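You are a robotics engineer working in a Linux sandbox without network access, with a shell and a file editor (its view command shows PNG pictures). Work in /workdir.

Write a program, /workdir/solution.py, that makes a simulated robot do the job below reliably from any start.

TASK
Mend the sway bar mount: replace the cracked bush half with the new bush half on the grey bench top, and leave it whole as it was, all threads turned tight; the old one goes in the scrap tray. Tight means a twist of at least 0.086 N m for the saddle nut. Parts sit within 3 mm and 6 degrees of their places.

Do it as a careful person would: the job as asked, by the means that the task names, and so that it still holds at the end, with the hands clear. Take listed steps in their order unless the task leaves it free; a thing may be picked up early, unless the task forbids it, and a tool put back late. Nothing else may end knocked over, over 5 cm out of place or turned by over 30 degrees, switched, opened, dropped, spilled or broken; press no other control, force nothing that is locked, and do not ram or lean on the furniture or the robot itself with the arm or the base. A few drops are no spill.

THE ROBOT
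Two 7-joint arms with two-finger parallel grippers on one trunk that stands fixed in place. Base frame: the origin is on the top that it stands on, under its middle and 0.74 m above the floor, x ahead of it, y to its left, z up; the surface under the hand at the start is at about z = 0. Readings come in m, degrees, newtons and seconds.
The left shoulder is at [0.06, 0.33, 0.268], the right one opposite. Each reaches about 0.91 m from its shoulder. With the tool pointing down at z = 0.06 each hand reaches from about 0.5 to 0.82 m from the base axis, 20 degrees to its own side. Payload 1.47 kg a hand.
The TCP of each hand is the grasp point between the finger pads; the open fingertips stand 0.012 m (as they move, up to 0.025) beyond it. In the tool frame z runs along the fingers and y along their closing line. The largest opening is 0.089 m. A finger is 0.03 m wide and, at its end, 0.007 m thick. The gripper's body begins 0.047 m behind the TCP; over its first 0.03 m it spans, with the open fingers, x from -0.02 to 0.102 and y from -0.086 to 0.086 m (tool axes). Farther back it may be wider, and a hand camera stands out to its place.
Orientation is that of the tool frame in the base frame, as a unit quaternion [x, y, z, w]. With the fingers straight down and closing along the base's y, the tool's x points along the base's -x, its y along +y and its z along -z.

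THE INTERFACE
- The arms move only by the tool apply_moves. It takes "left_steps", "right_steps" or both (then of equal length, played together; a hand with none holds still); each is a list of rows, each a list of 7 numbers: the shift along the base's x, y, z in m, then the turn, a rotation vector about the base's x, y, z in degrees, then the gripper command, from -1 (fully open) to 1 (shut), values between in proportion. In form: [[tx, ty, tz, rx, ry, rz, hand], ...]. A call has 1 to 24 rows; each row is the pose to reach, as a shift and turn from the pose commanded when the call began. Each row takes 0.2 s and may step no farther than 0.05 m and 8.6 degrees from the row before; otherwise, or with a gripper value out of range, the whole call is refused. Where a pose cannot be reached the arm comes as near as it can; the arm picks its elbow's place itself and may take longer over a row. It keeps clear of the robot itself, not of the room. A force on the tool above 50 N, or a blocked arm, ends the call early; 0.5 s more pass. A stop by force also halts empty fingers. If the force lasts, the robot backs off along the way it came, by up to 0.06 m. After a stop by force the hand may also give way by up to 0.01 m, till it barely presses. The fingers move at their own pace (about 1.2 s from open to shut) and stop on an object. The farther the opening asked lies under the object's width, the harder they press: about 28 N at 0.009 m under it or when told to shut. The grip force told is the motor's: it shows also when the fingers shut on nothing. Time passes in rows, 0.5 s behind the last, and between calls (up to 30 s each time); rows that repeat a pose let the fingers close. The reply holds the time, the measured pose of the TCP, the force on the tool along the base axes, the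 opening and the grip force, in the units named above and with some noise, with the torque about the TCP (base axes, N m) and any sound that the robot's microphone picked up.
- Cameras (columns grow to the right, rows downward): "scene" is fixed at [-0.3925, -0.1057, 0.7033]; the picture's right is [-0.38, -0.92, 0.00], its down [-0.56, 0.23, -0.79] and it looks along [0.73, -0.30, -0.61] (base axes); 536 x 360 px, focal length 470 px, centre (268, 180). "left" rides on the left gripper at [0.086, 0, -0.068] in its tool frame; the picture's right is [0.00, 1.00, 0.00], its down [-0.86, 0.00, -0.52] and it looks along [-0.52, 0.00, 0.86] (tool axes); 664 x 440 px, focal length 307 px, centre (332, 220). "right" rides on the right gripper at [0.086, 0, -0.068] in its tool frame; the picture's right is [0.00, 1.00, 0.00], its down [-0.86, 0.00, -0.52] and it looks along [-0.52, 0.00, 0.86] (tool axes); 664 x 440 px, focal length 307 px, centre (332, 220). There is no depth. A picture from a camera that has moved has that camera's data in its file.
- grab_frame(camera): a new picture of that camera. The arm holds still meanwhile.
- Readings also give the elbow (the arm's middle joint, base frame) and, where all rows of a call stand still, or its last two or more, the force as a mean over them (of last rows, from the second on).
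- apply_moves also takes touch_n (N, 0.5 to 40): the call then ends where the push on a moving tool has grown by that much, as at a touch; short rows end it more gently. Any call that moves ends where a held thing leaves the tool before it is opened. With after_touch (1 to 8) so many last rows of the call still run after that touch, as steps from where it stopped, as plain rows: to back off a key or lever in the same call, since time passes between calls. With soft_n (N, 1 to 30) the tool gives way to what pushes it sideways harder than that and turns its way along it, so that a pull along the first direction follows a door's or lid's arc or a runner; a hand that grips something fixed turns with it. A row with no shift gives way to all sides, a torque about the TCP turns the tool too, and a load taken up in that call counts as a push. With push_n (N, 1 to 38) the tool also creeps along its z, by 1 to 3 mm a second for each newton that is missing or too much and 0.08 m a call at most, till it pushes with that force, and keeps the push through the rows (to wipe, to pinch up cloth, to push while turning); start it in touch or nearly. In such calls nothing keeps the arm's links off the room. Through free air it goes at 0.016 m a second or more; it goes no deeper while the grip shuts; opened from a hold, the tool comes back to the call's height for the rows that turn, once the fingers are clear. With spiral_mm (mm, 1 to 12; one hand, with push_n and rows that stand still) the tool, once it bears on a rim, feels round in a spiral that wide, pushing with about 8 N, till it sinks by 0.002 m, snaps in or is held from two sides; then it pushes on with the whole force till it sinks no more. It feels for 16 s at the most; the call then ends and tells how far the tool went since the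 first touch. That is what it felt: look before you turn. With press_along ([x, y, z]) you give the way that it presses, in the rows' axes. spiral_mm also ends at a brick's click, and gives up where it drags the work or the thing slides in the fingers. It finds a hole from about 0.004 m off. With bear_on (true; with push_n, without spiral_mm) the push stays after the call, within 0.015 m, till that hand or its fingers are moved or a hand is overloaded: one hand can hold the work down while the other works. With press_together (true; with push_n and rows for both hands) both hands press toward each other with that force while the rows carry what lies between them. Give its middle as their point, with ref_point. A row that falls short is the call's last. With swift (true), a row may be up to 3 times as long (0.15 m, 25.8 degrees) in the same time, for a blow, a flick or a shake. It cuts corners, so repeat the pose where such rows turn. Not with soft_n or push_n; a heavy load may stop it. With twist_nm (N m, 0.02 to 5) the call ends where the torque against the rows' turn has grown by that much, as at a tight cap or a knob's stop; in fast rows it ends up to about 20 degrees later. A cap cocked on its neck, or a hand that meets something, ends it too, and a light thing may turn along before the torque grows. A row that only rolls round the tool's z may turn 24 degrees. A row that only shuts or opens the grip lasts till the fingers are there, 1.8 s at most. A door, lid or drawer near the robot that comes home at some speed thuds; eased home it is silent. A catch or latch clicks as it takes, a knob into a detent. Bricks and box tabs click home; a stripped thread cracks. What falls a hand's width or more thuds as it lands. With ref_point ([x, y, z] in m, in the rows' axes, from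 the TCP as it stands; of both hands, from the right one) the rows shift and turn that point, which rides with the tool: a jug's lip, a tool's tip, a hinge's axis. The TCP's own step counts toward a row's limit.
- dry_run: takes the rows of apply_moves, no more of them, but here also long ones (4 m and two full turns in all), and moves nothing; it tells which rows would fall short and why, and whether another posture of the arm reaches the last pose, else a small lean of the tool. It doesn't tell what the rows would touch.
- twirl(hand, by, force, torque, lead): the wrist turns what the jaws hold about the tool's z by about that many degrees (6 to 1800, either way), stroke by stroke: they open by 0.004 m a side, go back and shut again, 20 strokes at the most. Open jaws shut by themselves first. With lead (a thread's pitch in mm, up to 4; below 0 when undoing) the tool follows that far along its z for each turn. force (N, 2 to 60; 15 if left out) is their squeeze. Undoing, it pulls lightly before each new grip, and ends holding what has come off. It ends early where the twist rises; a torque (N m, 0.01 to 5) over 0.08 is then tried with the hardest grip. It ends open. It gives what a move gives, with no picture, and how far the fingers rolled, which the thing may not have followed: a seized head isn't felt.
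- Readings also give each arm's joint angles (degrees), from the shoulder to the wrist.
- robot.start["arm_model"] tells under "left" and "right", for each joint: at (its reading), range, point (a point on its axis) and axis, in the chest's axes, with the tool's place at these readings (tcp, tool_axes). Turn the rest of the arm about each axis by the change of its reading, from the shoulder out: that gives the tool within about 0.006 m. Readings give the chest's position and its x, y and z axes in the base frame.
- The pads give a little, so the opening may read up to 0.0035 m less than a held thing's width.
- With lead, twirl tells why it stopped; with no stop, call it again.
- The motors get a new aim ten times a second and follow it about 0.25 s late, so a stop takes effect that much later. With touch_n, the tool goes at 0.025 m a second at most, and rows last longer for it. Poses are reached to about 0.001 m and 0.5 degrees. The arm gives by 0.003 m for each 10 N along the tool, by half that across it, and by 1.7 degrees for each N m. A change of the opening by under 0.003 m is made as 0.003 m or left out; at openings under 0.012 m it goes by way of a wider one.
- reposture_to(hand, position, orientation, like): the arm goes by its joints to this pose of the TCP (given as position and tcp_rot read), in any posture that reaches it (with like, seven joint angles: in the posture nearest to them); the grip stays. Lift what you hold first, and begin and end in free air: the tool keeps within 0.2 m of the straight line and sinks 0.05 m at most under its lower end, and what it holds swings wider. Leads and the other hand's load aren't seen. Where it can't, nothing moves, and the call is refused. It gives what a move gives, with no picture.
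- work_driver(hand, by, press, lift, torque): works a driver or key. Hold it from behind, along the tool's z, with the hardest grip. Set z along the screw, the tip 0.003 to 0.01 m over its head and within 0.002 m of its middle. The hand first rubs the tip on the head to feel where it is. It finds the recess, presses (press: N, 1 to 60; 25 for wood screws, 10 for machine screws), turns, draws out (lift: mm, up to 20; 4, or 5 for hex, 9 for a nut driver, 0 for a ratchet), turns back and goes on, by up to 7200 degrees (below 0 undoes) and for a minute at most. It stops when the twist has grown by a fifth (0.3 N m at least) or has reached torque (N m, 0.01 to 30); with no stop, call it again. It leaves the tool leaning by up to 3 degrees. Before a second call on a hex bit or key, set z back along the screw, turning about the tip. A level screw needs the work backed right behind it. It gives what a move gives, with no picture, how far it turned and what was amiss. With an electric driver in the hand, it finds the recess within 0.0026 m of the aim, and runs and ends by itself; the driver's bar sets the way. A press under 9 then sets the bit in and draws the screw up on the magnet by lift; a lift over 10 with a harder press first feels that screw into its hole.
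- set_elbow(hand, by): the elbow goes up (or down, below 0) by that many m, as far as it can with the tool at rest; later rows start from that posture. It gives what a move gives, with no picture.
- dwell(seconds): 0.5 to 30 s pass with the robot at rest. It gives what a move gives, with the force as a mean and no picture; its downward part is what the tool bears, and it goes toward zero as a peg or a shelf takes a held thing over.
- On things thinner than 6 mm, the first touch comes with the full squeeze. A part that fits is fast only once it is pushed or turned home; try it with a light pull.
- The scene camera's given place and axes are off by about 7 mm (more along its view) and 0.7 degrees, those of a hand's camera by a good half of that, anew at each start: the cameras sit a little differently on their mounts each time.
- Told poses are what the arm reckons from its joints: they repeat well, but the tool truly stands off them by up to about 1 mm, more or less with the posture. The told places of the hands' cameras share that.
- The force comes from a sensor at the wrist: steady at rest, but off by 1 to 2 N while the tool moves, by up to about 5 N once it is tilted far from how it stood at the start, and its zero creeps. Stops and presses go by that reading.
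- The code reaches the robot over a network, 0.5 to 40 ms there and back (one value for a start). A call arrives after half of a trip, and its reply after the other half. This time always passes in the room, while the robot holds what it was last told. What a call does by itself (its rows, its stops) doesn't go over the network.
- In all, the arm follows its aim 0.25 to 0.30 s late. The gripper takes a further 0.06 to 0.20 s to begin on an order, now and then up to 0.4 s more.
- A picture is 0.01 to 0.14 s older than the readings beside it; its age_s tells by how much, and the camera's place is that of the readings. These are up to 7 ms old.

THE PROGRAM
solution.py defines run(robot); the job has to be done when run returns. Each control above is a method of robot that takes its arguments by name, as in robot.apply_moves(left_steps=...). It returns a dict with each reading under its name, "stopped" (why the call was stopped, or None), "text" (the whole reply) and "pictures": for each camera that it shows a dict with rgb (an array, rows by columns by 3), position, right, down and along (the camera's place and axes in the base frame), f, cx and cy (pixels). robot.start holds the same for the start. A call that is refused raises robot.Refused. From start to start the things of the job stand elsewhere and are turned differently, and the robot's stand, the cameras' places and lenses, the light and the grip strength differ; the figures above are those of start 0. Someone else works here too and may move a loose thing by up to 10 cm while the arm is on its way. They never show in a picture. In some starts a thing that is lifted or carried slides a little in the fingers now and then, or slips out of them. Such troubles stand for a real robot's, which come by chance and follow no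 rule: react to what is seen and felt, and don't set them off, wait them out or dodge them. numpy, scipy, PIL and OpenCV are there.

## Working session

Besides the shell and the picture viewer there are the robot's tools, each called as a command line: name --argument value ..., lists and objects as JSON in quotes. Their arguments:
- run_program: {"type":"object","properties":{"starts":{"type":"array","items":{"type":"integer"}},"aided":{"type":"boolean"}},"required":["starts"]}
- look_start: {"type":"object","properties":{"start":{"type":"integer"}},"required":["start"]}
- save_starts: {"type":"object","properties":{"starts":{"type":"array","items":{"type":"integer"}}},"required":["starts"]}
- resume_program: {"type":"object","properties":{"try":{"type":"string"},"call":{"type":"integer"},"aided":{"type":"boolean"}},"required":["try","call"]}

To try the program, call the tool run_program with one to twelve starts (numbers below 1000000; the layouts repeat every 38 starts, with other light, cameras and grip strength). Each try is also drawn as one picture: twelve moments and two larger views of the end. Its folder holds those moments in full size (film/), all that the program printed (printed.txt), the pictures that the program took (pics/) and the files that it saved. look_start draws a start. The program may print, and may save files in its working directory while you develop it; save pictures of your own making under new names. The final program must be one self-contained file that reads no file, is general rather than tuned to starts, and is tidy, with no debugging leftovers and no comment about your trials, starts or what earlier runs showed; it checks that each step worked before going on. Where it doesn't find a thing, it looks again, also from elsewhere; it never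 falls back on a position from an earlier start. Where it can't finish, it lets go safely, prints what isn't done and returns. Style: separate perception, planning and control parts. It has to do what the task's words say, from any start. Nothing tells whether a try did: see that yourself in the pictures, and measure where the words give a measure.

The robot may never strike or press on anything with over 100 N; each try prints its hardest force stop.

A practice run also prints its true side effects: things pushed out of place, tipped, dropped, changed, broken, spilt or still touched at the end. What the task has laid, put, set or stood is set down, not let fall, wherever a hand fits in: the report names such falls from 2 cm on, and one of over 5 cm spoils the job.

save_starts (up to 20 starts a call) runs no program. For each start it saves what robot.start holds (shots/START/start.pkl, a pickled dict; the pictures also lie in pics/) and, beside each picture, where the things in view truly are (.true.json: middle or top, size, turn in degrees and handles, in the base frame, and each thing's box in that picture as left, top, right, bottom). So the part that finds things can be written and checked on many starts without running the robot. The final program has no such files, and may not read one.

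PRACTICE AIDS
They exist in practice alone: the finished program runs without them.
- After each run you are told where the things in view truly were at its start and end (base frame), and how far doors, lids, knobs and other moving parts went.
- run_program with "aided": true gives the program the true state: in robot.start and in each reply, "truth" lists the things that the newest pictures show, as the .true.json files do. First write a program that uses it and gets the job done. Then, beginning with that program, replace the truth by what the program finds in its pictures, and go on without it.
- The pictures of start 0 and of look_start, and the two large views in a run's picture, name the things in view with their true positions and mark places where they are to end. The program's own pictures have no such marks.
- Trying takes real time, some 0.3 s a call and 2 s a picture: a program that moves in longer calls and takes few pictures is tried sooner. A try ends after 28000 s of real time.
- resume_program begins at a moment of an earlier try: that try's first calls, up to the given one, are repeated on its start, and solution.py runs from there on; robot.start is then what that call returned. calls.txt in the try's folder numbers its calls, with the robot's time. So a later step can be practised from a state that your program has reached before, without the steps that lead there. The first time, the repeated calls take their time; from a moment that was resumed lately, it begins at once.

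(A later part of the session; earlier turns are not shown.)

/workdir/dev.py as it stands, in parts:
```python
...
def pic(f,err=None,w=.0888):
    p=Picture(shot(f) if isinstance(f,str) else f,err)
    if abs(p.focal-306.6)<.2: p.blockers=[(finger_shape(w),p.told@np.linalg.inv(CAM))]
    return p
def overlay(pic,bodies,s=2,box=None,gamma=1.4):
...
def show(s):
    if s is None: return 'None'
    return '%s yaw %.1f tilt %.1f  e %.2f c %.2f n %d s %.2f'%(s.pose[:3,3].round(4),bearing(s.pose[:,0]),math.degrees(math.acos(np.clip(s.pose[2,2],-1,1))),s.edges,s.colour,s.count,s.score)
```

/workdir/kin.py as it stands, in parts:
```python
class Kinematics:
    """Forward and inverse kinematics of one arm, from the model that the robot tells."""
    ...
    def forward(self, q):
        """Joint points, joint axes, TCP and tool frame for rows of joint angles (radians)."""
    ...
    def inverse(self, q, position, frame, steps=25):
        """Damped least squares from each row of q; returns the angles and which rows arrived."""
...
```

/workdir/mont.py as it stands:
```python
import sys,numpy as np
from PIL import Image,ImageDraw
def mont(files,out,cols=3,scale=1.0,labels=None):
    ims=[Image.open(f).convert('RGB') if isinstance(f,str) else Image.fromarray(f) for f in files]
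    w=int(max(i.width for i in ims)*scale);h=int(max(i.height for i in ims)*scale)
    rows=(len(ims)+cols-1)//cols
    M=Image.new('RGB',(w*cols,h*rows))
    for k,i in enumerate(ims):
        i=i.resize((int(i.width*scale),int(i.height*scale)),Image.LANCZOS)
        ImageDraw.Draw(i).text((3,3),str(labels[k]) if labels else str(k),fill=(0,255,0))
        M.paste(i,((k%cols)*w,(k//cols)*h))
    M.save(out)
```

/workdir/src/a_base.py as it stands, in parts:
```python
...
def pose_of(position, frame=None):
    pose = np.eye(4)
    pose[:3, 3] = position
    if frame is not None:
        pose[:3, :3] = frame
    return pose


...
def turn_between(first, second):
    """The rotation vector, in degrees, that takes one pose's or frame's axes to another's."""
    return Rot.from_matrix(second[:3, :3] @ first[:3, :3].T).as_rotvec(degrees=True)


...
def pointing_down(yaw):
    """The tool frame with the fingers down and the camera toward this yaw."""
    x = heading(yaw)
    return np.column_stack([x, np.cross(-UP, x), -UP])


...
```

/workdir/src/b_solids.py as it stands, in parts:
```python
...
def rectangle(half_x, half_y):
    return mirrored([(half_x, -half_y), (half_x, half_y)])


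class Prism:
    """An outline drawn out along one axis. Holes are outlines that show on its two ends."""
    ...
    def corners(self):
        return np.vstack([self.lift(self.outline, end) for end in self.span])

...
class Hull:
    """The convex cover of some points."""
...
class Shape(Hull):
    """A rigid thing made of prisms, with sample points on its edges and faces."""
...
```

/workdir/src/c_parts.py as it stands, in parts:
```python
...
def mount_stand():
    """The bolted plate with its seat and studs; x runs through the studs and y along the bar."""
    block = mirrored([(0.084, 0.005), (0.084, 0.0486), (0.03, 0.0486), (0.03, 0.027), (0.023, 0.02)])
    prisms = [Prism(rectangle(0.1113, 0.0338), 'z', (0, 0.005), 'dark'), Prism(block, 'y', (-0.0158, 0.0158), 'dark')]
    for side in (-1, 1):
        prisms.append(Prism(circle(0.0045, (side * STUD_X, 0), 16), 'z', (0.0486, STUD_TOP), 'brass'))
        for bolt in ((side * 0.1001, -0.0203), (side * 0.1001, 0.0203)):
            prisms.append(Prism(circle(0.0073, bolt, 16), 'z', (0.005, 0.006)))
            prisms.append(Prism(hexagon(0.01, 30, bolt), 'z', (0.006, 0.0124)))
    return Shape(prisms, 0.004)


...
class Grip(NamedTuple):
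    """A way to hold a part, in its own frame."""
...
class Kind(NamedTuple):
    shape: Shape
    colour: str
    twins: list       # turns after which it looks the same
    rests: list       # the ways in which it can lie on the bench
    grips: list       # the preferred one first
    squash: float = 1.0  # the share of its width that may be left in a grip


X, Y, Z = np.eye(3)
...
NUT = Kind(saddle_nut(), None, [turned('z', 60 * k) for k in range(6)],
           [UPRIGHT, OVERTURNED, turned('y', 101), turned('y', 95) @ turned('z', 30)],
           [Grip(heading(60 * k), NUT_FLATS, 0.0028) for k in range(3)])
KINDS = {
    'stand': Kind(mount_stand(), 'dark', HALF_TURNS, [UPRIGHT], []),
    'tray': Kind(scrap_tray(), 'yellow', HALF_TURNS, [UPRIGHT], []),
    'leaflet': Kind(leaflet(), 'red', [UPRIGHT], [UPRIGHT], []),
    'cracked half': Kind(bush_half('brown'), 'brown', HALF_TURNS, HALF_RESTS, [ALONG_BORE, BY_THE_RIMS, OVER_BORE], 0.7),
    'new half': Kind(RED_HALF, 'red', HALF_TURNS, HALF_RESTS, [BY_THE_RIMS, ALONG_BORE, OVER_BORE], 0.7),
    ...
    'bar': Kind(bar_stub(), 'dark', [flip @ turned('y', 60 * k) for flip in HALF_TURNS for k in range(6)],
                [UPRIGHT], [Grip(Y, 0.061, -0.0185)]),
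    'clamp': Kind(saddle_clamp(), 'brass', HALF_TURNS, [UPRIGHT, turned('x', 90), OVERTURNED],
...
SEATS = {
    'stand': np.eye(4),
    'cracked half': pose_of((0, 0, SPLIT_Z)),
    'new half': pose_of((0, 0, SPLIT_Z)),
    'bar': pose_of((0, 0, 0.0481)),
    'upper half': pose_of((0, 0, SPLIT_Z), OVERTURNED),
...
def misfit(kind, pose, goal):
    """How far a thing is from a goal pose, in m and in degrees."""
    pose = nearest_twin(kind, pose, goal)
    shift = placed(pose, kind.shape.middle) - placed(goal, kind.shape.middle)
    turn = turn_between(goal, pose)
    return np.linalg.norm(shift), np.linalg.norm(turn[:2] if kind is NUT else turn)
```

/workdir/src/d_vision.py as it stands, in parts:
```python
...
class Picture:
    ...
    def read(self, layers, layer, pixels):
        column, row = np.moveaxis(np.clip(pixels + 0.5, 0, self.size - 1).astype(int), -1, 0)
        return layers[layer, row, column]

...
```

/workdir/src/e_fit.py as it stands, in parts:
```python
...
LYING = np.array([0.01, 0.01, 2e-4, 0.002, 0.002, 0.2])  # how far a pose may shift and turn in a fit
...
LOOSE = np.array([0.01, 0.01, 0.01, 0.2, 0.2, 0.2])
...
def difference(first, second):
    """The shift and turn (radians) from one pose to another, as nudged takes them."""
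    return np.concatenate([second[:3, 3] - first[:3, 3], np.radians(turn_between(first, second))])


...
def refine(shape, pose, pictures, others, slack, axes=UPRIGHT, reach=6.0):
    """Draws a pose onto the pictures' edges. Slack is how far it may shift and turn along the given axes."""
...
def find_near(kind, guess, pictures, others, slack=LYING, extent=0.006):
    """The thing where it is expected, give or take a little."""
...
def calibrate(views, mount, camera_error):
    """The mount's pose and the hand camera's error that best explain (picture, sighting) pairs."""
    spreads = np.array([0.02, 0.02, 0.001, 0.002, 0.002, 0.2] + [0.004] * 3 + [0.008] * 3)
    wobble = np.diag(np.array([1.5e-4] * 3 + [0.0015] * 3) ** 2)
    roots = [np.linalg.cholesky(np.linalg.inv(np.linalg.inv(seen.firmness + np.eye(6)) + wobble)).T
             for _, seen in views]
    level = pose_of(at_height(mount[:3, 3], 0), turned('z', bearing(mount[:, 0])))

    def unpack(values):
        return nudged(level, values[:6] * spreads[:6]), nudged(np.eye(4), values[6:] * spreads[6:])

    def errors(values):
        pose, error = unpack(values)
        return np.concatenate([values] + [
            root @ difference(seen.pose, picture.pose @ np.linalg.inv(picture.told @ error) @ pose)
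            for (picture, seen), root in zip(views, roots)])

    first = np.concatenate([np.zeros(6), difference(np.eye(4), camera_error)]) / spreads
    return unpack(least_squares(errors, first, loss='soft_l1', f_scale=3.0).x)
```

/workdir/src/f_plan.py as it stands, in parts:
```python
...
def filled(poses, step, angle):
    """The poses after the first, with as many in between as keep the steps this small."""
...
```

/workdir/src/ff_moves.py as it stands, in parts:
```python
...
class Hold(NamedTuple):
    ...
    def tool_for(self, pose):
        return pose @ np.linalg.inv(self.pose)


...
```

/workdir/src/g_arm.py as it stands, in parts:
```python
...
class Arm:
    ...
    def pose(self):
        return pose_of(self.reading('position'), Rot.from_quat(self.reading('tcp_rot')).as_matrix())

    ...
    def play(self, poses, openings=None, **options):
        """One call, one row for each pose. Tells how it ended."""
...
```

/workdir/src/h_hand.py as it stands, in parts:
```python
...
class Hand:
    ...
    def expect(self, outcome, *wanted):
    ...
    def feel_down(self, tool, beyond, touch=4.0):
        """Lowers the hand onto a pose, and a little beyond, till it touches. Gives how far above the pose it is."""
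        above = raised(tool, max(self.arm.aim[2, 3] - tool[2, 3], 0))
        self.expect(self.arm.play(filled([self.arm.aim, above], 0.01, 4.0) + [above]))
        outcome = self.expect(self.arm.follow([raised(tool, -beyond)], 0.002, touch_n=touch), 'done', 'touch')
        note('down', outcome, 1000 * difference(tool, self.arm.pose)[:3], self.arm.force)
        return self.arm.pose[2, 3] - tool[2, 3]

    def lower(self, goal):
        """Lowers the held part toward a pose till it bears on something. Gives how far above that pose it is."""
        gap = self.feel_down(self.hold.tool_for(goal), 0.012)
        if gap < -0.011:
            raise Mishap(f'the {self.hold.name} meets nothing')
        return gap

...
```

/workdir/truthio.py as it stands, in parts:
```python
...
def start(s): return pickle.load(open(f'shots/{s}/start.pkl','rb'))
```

```bash
cd /workdir
sed -n '/STEP measure/,$p' runs/020_start15/log.txt | grep -v "^pic\|^pull" | cut -c1-230 | head -100; ls runs/020_start15/film
```

```text
STEP measure the mount 17.5 1
posture tucked [75.6, -29.8, -72.0, 94.6, 151.8, -94.8, -86.2]
view [ 0.2135 -0.2475  0.006 ] y-44.7 t0.4 e0.80 c0.78 n856 s0.79
view [ 0.2196 -0.2508  0.0014] y-44.9 t0.8 e0.80 c0.96 n1084 s0.85
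view [ 0.2122 -0.2539  0.0004] y-45.0 t0.3 e0.84 c0.91 n740 s0.86
view [ 0.2121 -0.2548  0.0016] y-45.4 t0.4 e0.79 c0.97 n1058 s0.85
view [ 0.212  -0.2546  0.0018] y-45.3 t0.2 e0.79 c0.96 n879 s0.85
view [ 0.2125 -0.2553  0.0018] y-45.3 t0.8 e0.81 c0.80 n856 s0.81
view [ 0.2123 -0.2547  0.002 ] y-45.5 t0.2 e0.80 c0.96 n1084 s0.85
view [ 0.212  -0.2545  0.0021] y-45.4 t0.1 e0.84 c0.91 n741 s0.86
view [ 0.2121 -0.2548  0.0021] y-45.5 t0.3 e0.79 c0.97 n1058 s0.85
view [ 0.2121 -0.2547  0.0018] y-45.4 t0.1 e0.79 c0.96 n879 s0.85
mount at [0.2122, -0.2547, 0.002] -45.416 [7.1, -2.6, 3.2, 4.8, -1.6, 10.8]
STEP take the first nut off 46.6 2
first nut [ 0.1656 -0.2076  0.055 ] y-45.2 t0.1 e0.81 c0.81 n127 s0.81
grip first nut 0.0168 [0.17, 0.15, -0.13] -64.4007 [-0.1243, 0.3005, -0.5438]
no: [0.1357, -0.1176, 0.0284] 40 right hand would fall short: row 10 (row 10: joint 1 at its end (1 is at the shoulder); short by 0.008 m and 0.0 degrees; another posture of the arm reaches the last pose)
no: [0.1357, -0.1176, 0.0284] 40 right hand would fall short: row 7 (row 7: joint 1 at its end (1 is at the shoulder); short by 0.008 m and 0.0 degrees; another posture of the arm reaches the last pose)
held first nut [ 0.2556 -0.4469  0.0097] y-39.5 t0.4 e0.76 c0.76 n71 s0.76 [-1.4, -0.2, 0.0, -0.3, 0.4, -2.5]
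down touch [0.2, -0.1, 1.0] [0.2, 0.4, -0.2]
first nut [ 0.2561 -0.4483  0.    ] y-39.9 t0.0 e0.77 c0.77 n127 s0.77
STEP take the second nut off 148.8 3
second nut [ 0.2585 -0.3019  0.0561] y-45.9 t0.1 e0.78 c0.78 n125 s0.78
grip second nut 0.0173 [0.45, -0.23, -0.57] -83.9507 [-0.7, -0.2, -0.3]
held second nut [ 0.2874 -0.4964  0.009 ] y0.0 t0.1 e0.75 c0.75 n75 s0.75 [-0.2, -0.2, -0.0, -0.9, 1.1, 0.6]
down touch [-0.2, 0.4, 2.2] [0.2, 0.2, 0.0]
second nut [ 0.2873 -0.496   0.    ] y1.5 t0.0 e0.76 c0.76 n132 s0.76
STEP take the clamp off 248.2 4
clamp [ 0.212  -0.2545  0.0511] y-45.4 t0.1 e0.88 c0.99 n259 s0.92
grip clamp 0.0691 [0.36, 0.43, -0.08] 78.1833 [-0.6, -0.5, 0.1]
held clamp [ 0.5112 -0.3295  0.0221] y-120.1 t0.4 e0.84 c0.96 n280 s0.88 [0.2, -0.1, -0.2, 2.0, 10.9, 4.1]
!! blocked stopped in row 13 (right hand): the arm was blocked (forearm on something outside); the commanded pose is now the measured one []
MISHAP a move ended as blocked
held clamp [ 0.5249 -0.314   0.0583] y-139.5 t0.4 e0.83 c0.96 n279 s0.87 [-0.1, -0.0, 0.0, -2.0, 1.1, -1.9]
down touch [0.7, -0.2, 6.1] [0.2, 0.3, -2.6]
clamp [ 5.267e-01 -3.141e-01  1.000e-04] y-140.9 t0.0 e0.83 c0.96 n305 s0.87
STEP take the upper half off 292.0 5
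no: [0.1221, -0.1046, 0.0276] 15 right hand would fall short: row 22, 23 (row 22: joint 1 at its end (1 is at the shoulder); short by 0.022 m and 7.0 degrees; another posture of the arm reaches the last pose)
no: [0.1221, -0.1046, 0.0276] 15 right hand would fall short: row 20, 21, 22 (row 20: joint 1 at its end (1 is at the shoulder); short by 0.005 m and 0.0 degrees; another posture of the arm reaches the last pose)
upper half [ 0.2119 -0.2548  0.0506] y134.6 t179.9 e0.84 c0.99 n150 s0.89
grip upper half 0.0579 [0.7, -0.0, 0.1] 78.248 [-1.0, -0.2, 0.8]
no: [0.1212, -0.1052, 0.0285] 15 right hand would fall short: row 10, 11 (row 10: joint 1 at its end (1 is at the shoulder); short by 0.021 m and 7.0 degrees; another posture of the arm reaches the last pose)
no: [0.1212, -0.1052, 0.0285] 15 right hand would fall short: row 7, 8, 9 (row 7: joint 1 at its end (1 is at the shoulder); short by 0.006 m and 0.0 degrees; another posture of the arm reaches the last pose)
held upper half [ 0.5106 -0.4195  0.0146] y20.3 t179.6 e0.86 c0.98 n142 s0.90 [-0.3, -0.2, 0.1, 5.0, -3.8, 4.9]
down touch [-0.9, 0.8, 1.6] [0.2, 0.6, 0.1]
upper half [ 5.109e-01 -4.186e-01  2.000e-04] y20.3 t180.0 e0.86 c1.00 n177 s0.91
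STEP take the bar off 320.8 6
no: [-0.0578, -0.1346, 0.062] -1 right hand would fall short: row 20, 21 (row 20: joint 1, 5 at its end (1 is at the shoulder); short by 0.007 m and 0.0 degrees; another posture of the arm reaches the last pose)
no: [-0.0578, -0.1346, 0.062] -1 right hand would fall short: row 23, 24 (row 23: joint 1, 5 at its end (1 is at the shoulder); short by 0.007 m and 0.0 degrees; another posture of the arm reaches the last pose)
no: [0.0922, -0.1047, 0.062] -42 right hand would fall short: row 16 (row 16: joint 1 at its end (1 is at the shoulder); short by 0.005 m and 0.0 degrees; another posture of the arm reaches the last pose)
no: [0.0922, -0.1047, 0.062] -42 right hand would fall short: row 16 (row 16: joint 1 at its end (1 is at the shoulder); short by 0.005 m and 0.0 degrees; another posture of the arm reaches the last pose)
bar [ 0.212  -0.2543  0.05  ] y-45.4 t3.0 e0.86 c1.00 n175 s0.91
grip bar 0.0608 [0.6, 0.6, -0.3] -11.2438 [-0.0286, -0.4274, 0.1962]
no: [-0.0578, -0.134, 0.0622] -1 right hand would fall short: row 14, 15 (row 14: joint 1, 5 at its end (1 is at the shoulder); short by 0.008 m and 0.0 degrees; another posture of the arm reaches the last pose)
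no: [-0.0578, -0.134, 0.0622] -1 right hand would fall short: row 15, 16 (row 15: joint 1, 5 at its end (1 is at the shoulder); short by 0.008 m and 0.0 degrees; another posture of the arm reaches the last pose)
no: [0.0923, -0.1044, 0.0622] -42 right hand would fall short: row 8 (row 8: joint 1 at its end (1 is at the shoulder); short by 0.005 m and 0.0 degrees; another posture of the arm reaches the last pose)
no: [0.0923, -0.1044, 0.0622] -42 right hand would fall short: row 10 (row 10: joint 1 at its end (1 is at the shoulder); short by 0.005 m and 0.0 degrees; another posture of the arm reaches the last pose)
held bar [-0.0135 -0.165   0.0323] y59.9 t0.2 e0.83 c0.99 n178 s0.88 [-0.1, -0.5, -0.0, -2.4, -2.1, -0.3]
down touch [-0.6, -0.6, 2.1] [0.1, 0.2, -3.5]
bar [-0.0131 -0.1653  0.0229] y59.6 t1.7 e0.71 c0.98 n192 s0.80
STEP lay the cracked half in the tray 345.2 7
cracked half [ 0.2121 -0.2545  0.0506] y-45.4 t0.1 e0.79 c0.99 n144 s0.86
grip cracked half 0.044 [0.25, 0.16, -0.01] -11.8494 [0.0082, -0.1971, -0.2919]
held cracked half [ 0.3755 -0.4291  0.0683] y-80.1 t0.2 e0.75 c0.99 n142 s0.83 [-0.4, -0.0, -0.1, 1.8, -2.5, 0.3]
tray [ 3.757e-01 -4.340e-01 -2.000e-04] y118.4 t0.0 e0.70 c0.91 n109 s0.77
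down touch [0.3, 0.2, 1.7] [-0.3, 0.1, -0.1]
cracked half [ 0.3751 -0.4281  0.0328] y-80.5 t0.0 e0.75 c0.88 n175 s0.79
STEP fit the new half 372.5 8
new half [ 0.1917 -0.3956  0.0289] y57.2 t0.0 e0.86 c0.97 n185 s0.90
new half [ 0.1917 -0.3953  0.0292] y57.2 t0.0 e0.88 c0.97 n185 s0.91
grip new half 0.04 [0.2, 0.5, 2.5] 53.4772 [0.5, 0.1, 1.7]
held new half [ 0.2131 -0.2539  0.1077] y134.3 t0.8 e0.85 c0.97 n124 s0.89 [1.2, -0.1, -1.6, -4.6, 9.8, 8.1]
stand [ 0.2119 -0.255   0.002 ] y-45.4 t0.1 e0.65 c0.96 n381 s0.75
offset [-0.2, -0.2, 0.0, -0.6, 0.6, -0.5]
down done [0.0998, -0.5005, -0.5008] [0.2, 0.3, -0.8]
down touch [-0.0, -0.2, 1.2] [0.2, 0.0, 0.7]
new half [ 0.2071 -0.2592  0.0508] y134.8 t0.1 e0.78 c1.00 n162 s0.86
MISHAP the new half does not sit right
posture plain [-30.2, -29.4, 0.1, 119.4, 0.0, 90.1, -0.2]
posture tucked [75.6, -29.5, -72.2, 94.5, 151.9, -94.7, -86.9]
posture plain [-29.5, -29.5, -0.3, 119.4, -0.2, 90.1, 0.4]
posture tucked [75.4, -29.8, -71.9, 94.6, 151.9, -94.7, -86.5]
posture plain [-30.0, -29.3, 0.0, 119.3, 0.0, 90.2, 0.1]
00_0s.png
01_25s.png
02_50s.png
03_77s.png
04_117s.png
05_141s.png
06_175s.png
07_206s.png
08_257s.png
09_304s.png
10_379s.png
11_442s.png
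```

View /workdir/runs/020_start15/film.png

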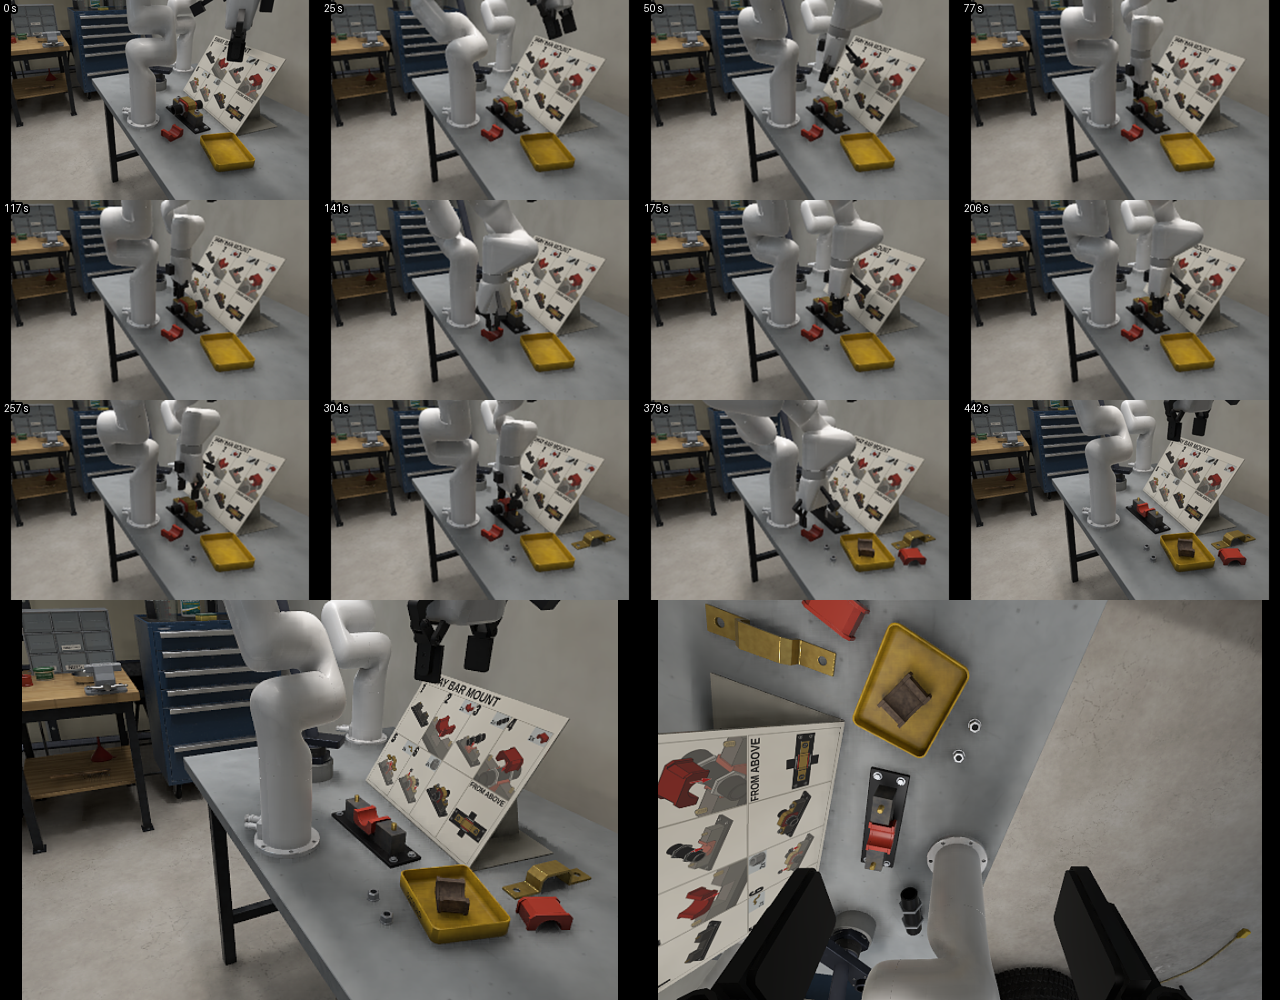

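```bash
cd /workdir && cat > t8.py <<'P'
from dev import *
import builtins; builtins.note=lambda *a:None
d='runs/020_start15'
st=pickle.load(open(d+'/state8.pkl','rb')); err=st['err']; stand=st['poses']['stand']
fs=sorted(glob.glob(d+'/pics/*_right.png')); print(fs[-3:])
p=pic(fs[-1],err)
others=[(KINDS['stand'].shape,stand)]
k=KINDS['new half']; seat=stand@SEATS['new half']
s=find_near(k,seat,[p],others); print(show(s))
s2=refine(k.shape,seat,[p],others,LYING,reach=4.); print(show(s2))
a=overlay(p,[(k.shape,s.pose),(KINDS['stand'].shape,stand)],3,(200,100,460,420)); b=overlay(p,[(k.shape,s2.pose)],3,(200,100,460,420))
cv2.imwrite('/tmp/o.png',np.hstack([a,b])[...,::-1])
P
python3 t8.py
```

```text
['runs/020_start15/pics/234_right.png', 'runs/020_start15/pics/242_right.png', 'runs/020_start15/pics/254_right.png']
[ 0.2071 -0.2592  0.0508] yaw -45.3 tilt 0.1  e 0.78 c 1.00 n 163 s 0.85
[ 0.2104 -0.2555  0.0507] yaw -45.2 tilt 0.1  e 0.44 c 0.86 n 179 s 0.58
```

View /tmp/o.png

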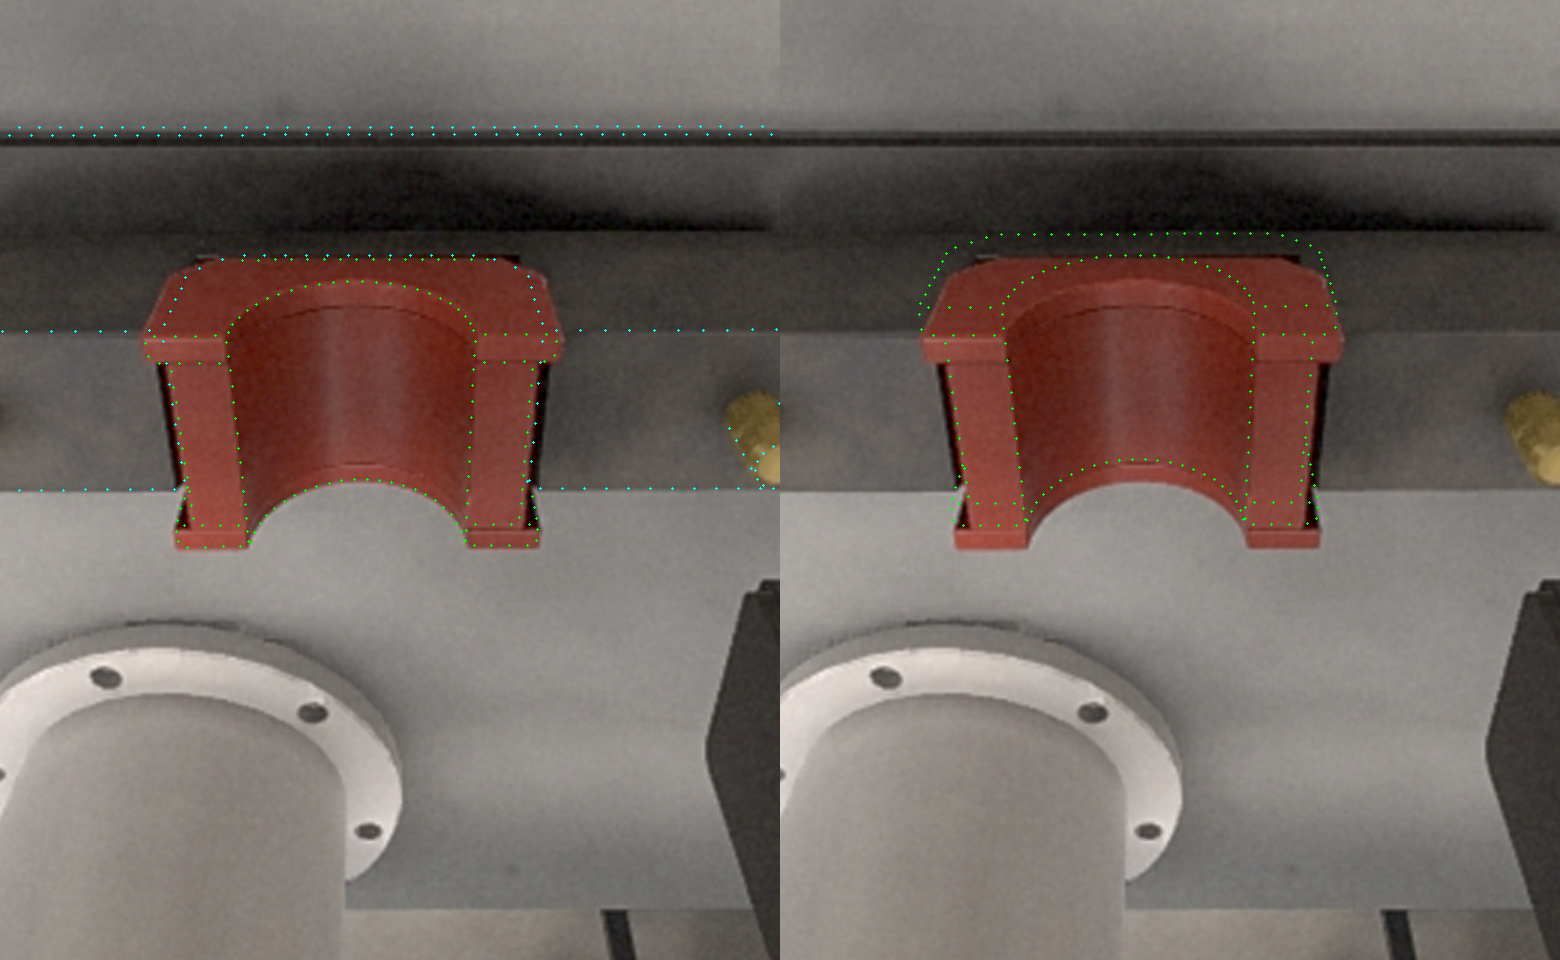

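```bash
cd /workdir && cat >> t8.py <<'P'
for h in (0,.004,.008,.012):
    g=pose_of(s.pose[:3,3]+(p.eye-s.pose[:3,3])*h/(p.eye-s.pose[:3,3])[2],s.pose[:3,:3])
    r=refine(k.shape,g,[p],others,LYING,reach=4.); print(h,show(r),(1000*(np.linalg.inv(stand)@r.pose)[:3,3]).round(1))
r=refine(k.shape,s.pose,[p],others,LOOSE,reach=4.); print('loose',show(r),(1000*(np.linalg.inv(stand)@r.pose)[:3,3]).round(1))
a=cv2.imread(d+'/film/10_379s.png'); b=cv2.imread(d+'/film/11_442s.png'); print(b.shape)
c=cv2.imread(fs[-2])
cv2.imwrite('/tmp/o.png',np.hstack([cv2.resize(b[int(b.shape[0]*.45):int(b.shape[0]*.75),int(b.shape[1]*.5):int(b.shape[1]*.72)],(800,720),interpolation=cv2.INTER_CUBIC),cv2.resize(c[100:400,180:480],(720,720),interpolation=cv2.INTER_CUBIC)]))
P
python3 t8.py
```

```text
['runs/020_start15/pics/234_right.png', 'runs/020_start15/pics/242_right.png', 'runs/020_start15/pics/254_right.png']
[ 0.2071 -0.2592  0.0508] yaw -45.3 tilt 0.1  e 0.78 c 1.00 n 163 s 0.85
[ 0.2104 -0.2555  0.0507] yaw -45.2 tilt 0.1  e 0.44 c 0.86 n 179 s 0.58
0 [ 0.2071 -0.2592  0.0509] yaw -45.2 tilt 0.1  e 0.80 c 1.00 n 162 s 0.86 [-0.4 -6.8 48.9]
0.004 [ 0.2088 -0.258   0.0547] yaw -45.5 tilt 0.1  e 0.81 c 1.00 n 185 s 0.87 [-0.  -4.7 52.7]
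0.008 [ 0.2101 -0.2557  0.0587] yaw -44.4 tilt 0.1  e 0.51 c 0.98 n 185 s 0.67 [-0.7 -2.2 56.7]
0.012 [ 0.2135 -0.2533  0.0628] yaw -44.7 tilt 0.1  e 0.27 c 0.87 n 185 s 0.47 [-0.   1.9 60.8]
loose [ 0.2084 -0.2583  0.0536] yaw -45.5 tilt 0.3  e 0.86 c 1.00 n 183 s 0.91 [-0.1 -5.3 51.7]
(400, 640, 3)
```

View /tmp/o.png

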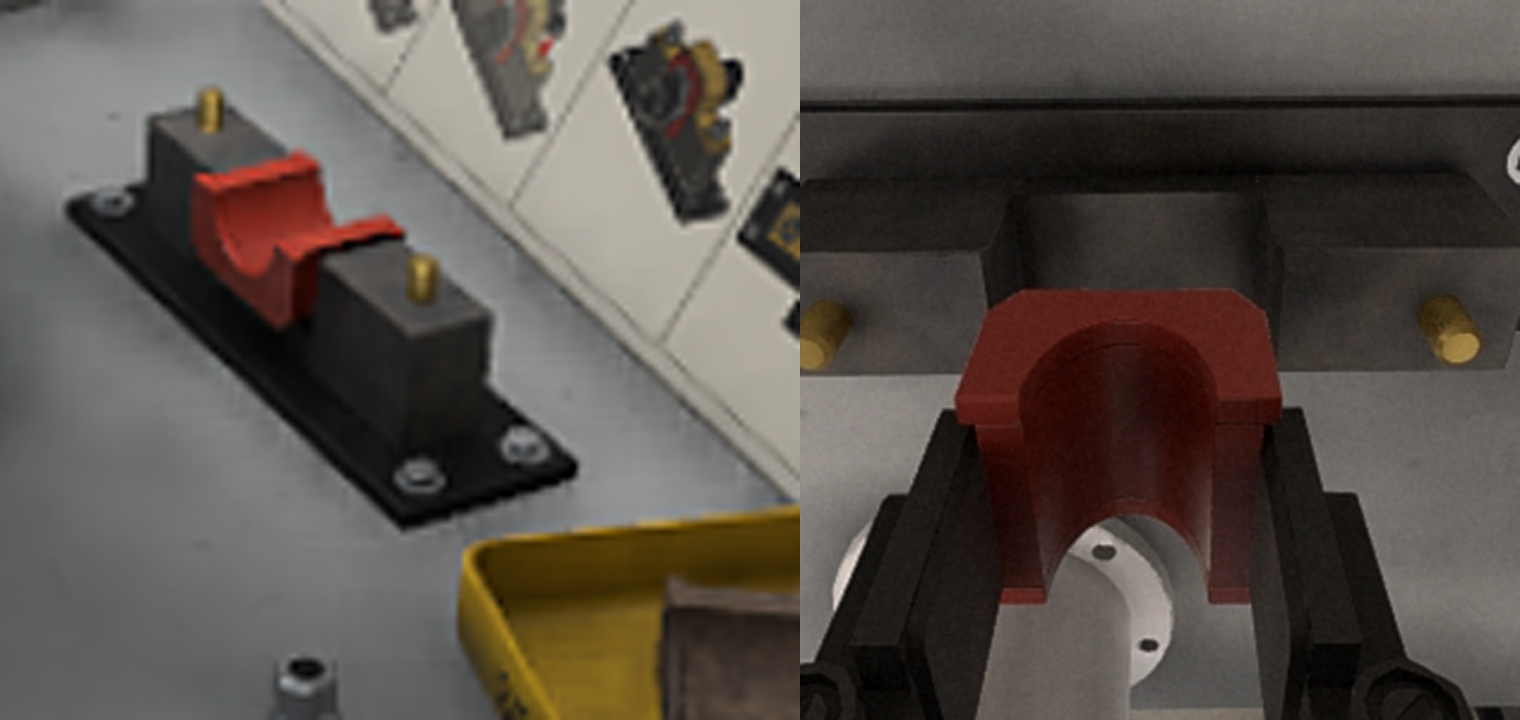

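```bash
cd /workdir
python3 - <<'P'
import re
def sub(f,a,b,n=1):
    s=open(f).read(); assert s.count(a)>=1,(f,a); open(f,'w').write(s.replace(a,b) if n==0 else s.replace(a,b,n))
sub('src/c_parts.py',"""    squash: float = 1.0  # the share of its width that may be left in a grip
""","""    squash: float = 1.0  # the share of its width that may be left in a grip
    spin: tuple = (0, 0, 0)  # the axis about which it may turn in its seat
""")
sub('src/c_parts.py',"for k in range(3)])\nKINDS","for k in range(3)], spin=Z)\nKINDS")
sub('src/c_parts.py',"[Grip(Y, 0.061, -0.0185)]),","[Grip(Y, 0.061, -0.0185)], spin=Y),")
sub('src/c_parts.py',"""    turn = turn_between(goal, pose)
    return np.linalg.norm(shift), np.linalg.norm(turn[:2] if kind is NUT else turn)""",
"""    turn, spin = turn_between(goal, pose), goal[:3, :3] @ kind.spin
    return np.linalg.norm(shift), np.linalg.norm(turn - spin * (spin @ turn))""")
sub('src/c_parts.py',"""    return Shape(prisms, 0.004)
""","""    stand = Shape(prisms, 0.004)
    towers = [np.add(rectangle(0.027, 0.0243), (side * 0.057, 0.0243)) for side in (-1, 1)]
    stand.pieces[1:2] = [Hull(Prism(part, 'y', (-0.0158, 0.0158)).corners()) for part in towers + [rectangle(0.03, 0.02)]]
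    return stand
""")
sub('src/e_fit.py',"[0.02, 0.02, 0.001, 0.002, 0.002, 0.2]","[0.02, 0.02, 1e-4, 0.002, 0.002, 0.2]")
sub('src/h_hand.py',"""        gap = self.feel_down(self.hold.tool_for(goal), 0.012)
""","""        tool = self.hold.tool_for(goal)
        gap = self.feel_down(tool, 0.012)
        if gap > 0.002:
            gap = self.feel_down(tool, 0.012, 6.0)
""")
sub('src/h_hand.py',"""        self.expect(self.arm.play(filled([self.arm.aim, above], 0.01, 4.0) + [above]))
        outcome""","""        if np.linalg.norm(difference(self.arm.aim, above) * [1, 1, 1, 0.05, 0.05, 0.05]) > 3e-4:
            self.expect(self.arm.play(filled([self.arm.aim, above], 0.01, 4.0) + [above]))
        outcome""")
P
cat > /tmp/ik.py <<'P'
import sys; sys.path.insert(0,'/workdir')
from dev import *
exec(open('/workdir/kin.py').read())
s=pickle.load(open('/workdir/shots/0/start.pkl','rb'))
K=Kinematics(s['arm_model']['right'],np.array(s['chest position']))
col=np.array([.06,-.33,0])
for name,q0 in (('tucked',[93,-35,-68,128,145,-71,-116]),('plain',[0,-25,0,100,0,80,0])):
  q=np.radians([q0])
  for r in (.27,.2,.15,.2,.27,.35,.42,.5,.55):
    for z in (.03,):
        q,ok=K.inverse(q,col+[r,0,z],pointing_down(-60 if name=='tucked' else 0),60)
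        pts,ax,t,_=K.forward(q)
        print(name,r,z,ok,np.degrees(q[0]).round(0),'elbow',(pts[0,3]-col).round(2),'wrist-tcp',(pts[0,4]-t[0]).round(3),'fore dir',(-ax[0,4]).round(2))
P
python3 /tmp/ik.py; python3 resume.py 020_start0 9
```

```text
tucked 0.27 0.03 [ True] [ 127.  -23. -116.  143.  141.  -33.  -76.] elbow [ 0.12 -0.08  0.53] wrist-tcp [0.055 0.053 0.247] fore dir [-0.4  -0.38  0.83]
tucked 0.2 0.03 [ True] [107. -11. -98. 155. 155. -26. -89.] elbow [ 0.07 -0.04  0.55] wrist-tcp [0.065 0.04  0.247] fore dir [-0.37 -0.23  0.9 ]
tucked 0.15 0.03 [ True] [ 68. -13. -56. 165. 154. -24. -84.] elbow [ 0.03 -0.05  0.56] wrist-tcp [0.061 0.045 0.247] fore dir [-0.33 -0.24  0.91]
tucked 0.2 0.03 [ True] [ 111.   -8. -104.  154.  162.  -25.  -97.] elbow [ 0.07 -0.03  0.56] wrist-tcp [0.07  0.03  0.247] fore dir [-0.39 -0.17  0.91]
tucked 0.27 0.03 [ True] [ 131.  -20. -121.  142.  146.  -32.  -81.] elbow [ 0.12 -0.07  0.53] wrist-tcp [0.059 0.048 0.247] fore dir [-0.41 -0.33  0.85]
tucked 0.35 0.03 [ True] [ 140.  -33. -127.  125.  139.  -41.  -79.] elbow [ 0.17 -0.09  0.5 ] wrist-tcp [0.057 0.05  0.247] fore dir [-0.5  -0.43  0.75]
tucked 0.42 0.03 [ True] [ 146.  -44. -130.  107.  136.  -50.  -82.] elbow [ 0.21 -0.1   0.45] wrist-tcp [0.06  0.047 0.247] fore dir [-0.6  -0.48  0.64]
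tucked 0.5 0.03 [ True] [ 154.  -58. -131.   82.  133.  -62.  -88.] elbow [ 0.26 -0.08  0.39] wrist-tcp [0.065 0.04  0.247] fore dir [-0.75 -0.46  0.47]
tucked 0.55 0.03 [ True] [ 161.  -70. -130.   57.  131.  -71.  -96.] elbow [ 0.28 -0.05  0.34] wrist-tcp [0.069 0.031 0.247] fore dir [-0.87 -0.38  0.32]
plain 0.27 0.03 [ True] [  0. -11.   0. 169.   0.  22.   0.] elbow [-0.01 -0.    0.57] wrist-tcp [-0.076 -0.     0.247] fore dir [-0.37 -0.    0.93]
plain 0.2 0.03 [ True] [  0. -29.   0. 183.   0.  26.   0.] elbow [-0.1  -0.    0.55] wrist-tcp [-0.076 -0.     0.247] fore dir [-0.44 -0.    0.9 ]
plain 0.15 0.03 [ True] [  0. -58.   0. 194.   0.  44.   0.] elbow [-0.22 -0.    0.47] wrist-tcp [-0.076 -0.     0.247] fore dir [-0.7  -0.    0.72]
plain 0.2 0.03 [ True] [  0. -29.   0. 183.   0.  26.   0.] elbow [-0.1  -0.    0.55] wrist-tcp [-0.076 -0.     0.247] fore dir [-0.44 -0.    0.9 ]
plain 0.27 0.03 [ True] [  0. -11.   0. 169.   0.  22.   0.] elbow [-0.01 -0.    0.57] wrist-tcp [-0.076 -0.     0.247] fore dir [-0.37 -0.    0.93]
plain 0.35 0.03 [ True] [ -0.   2.   0. 154.  -0.  24.   0.] elbow [ 0.06 -0.    0.56] wrist-tcp [-0.076 -0.     0.247] fore dir [-0.4  -0.    0.91]
plain 0.42 0.03 [ True] [ -0.  13.   0. 139.  -0.  28.   0.] elbow [ 0.11 -0.    0.54] wrist-tcp [-0.076 -0.     0.247] fore dir [-0.47 -0.    0.88]
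plain 0.5 0.03 [ True] [ -0.  24.   0. 122.  -0.  35.   0.] elbow [ 0.17 -0.    0.52] wrist-tcp [-0.076 -0.     0.247] fore dir [-0.57 -0.    0.82]
plain 0.55 0.03 [ True] [ -0.  31.   0. 109.  -0.  40.   0.] elbow [ 0.2  -0.    0.49] wrist-tcp [-0.076 -0.     0.247] fore dir [-0.64 -0.    0.77]
1882 lines
020_start0 call 195
```

resume_program --try "020_start0" --call 195

```text
start 0: the program ran to its end; ended at 613 s after 215 calls; force stops 0; side effects: none; picture: runs/024_start0/film.png
truly, at the start (base frame, m): bush half middle [0.204, -0.476, 0.014], turned 85.0 degrees; bar stub middle [0.212, -0.255, 0.048], turned -45.0 degrees; bush half middle [0.212, -0.255, 0.063], turned -45.0 degrees; saddle clamp middle [0.212, -0.255, 0.066], turned -45.0 degrees; saddle nut middle [0.165, -0.208, 0.061], turned -45.0 degrees; saddle nut middle [0.259, -0.301, 0.061], turned -45.0 degrees; cracked bush half middle [0.212, -0.255, 0.034], turned -45.0 degrees; tray top [0.422, -0.352, 0.004], turned 152.0 degrees; leaflet middle [0.404, -0.029, 0.133], turned -42.0 degrees; scrap tray middle [0.422, -0.352, 0.015], turned 152.0 degrees
truly, at the end (base frame, m): bush half middle [0.213, -0.254, 0.034], turned -45.0 degrees; bar stub middle [0.213, -0.255, 0.047], turned -45.0 degrees; bush half middle [0.213, -0.255, 0.061], turned -45.0 degrees; saddle clamp middle [0.303, -0.464, 0.017], turned 160.0 degrees; saddle nut middle [0.226, -0.148, 0.007], turned -83.0 degrees; saddle nut middle [0.318, -0.241, 0.007], turned -80.0 degrees; cracked bush half middle [0.417, -0.352, 0.018], turned -60.0 degrees; tray top [0.422, -0.352, 0.004], turned 152.0 degrees; scrap tray middle [0.422, -0.352, 0.015], turned 152.0 degrees; leaflet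 middle [0.404, -0.029, 0.133], turned -42.0 degrees
Stopped: the clamp is out of reach. Not done: fit the clamp; tighten the first nut; tighten the second nut; check the mount.
```

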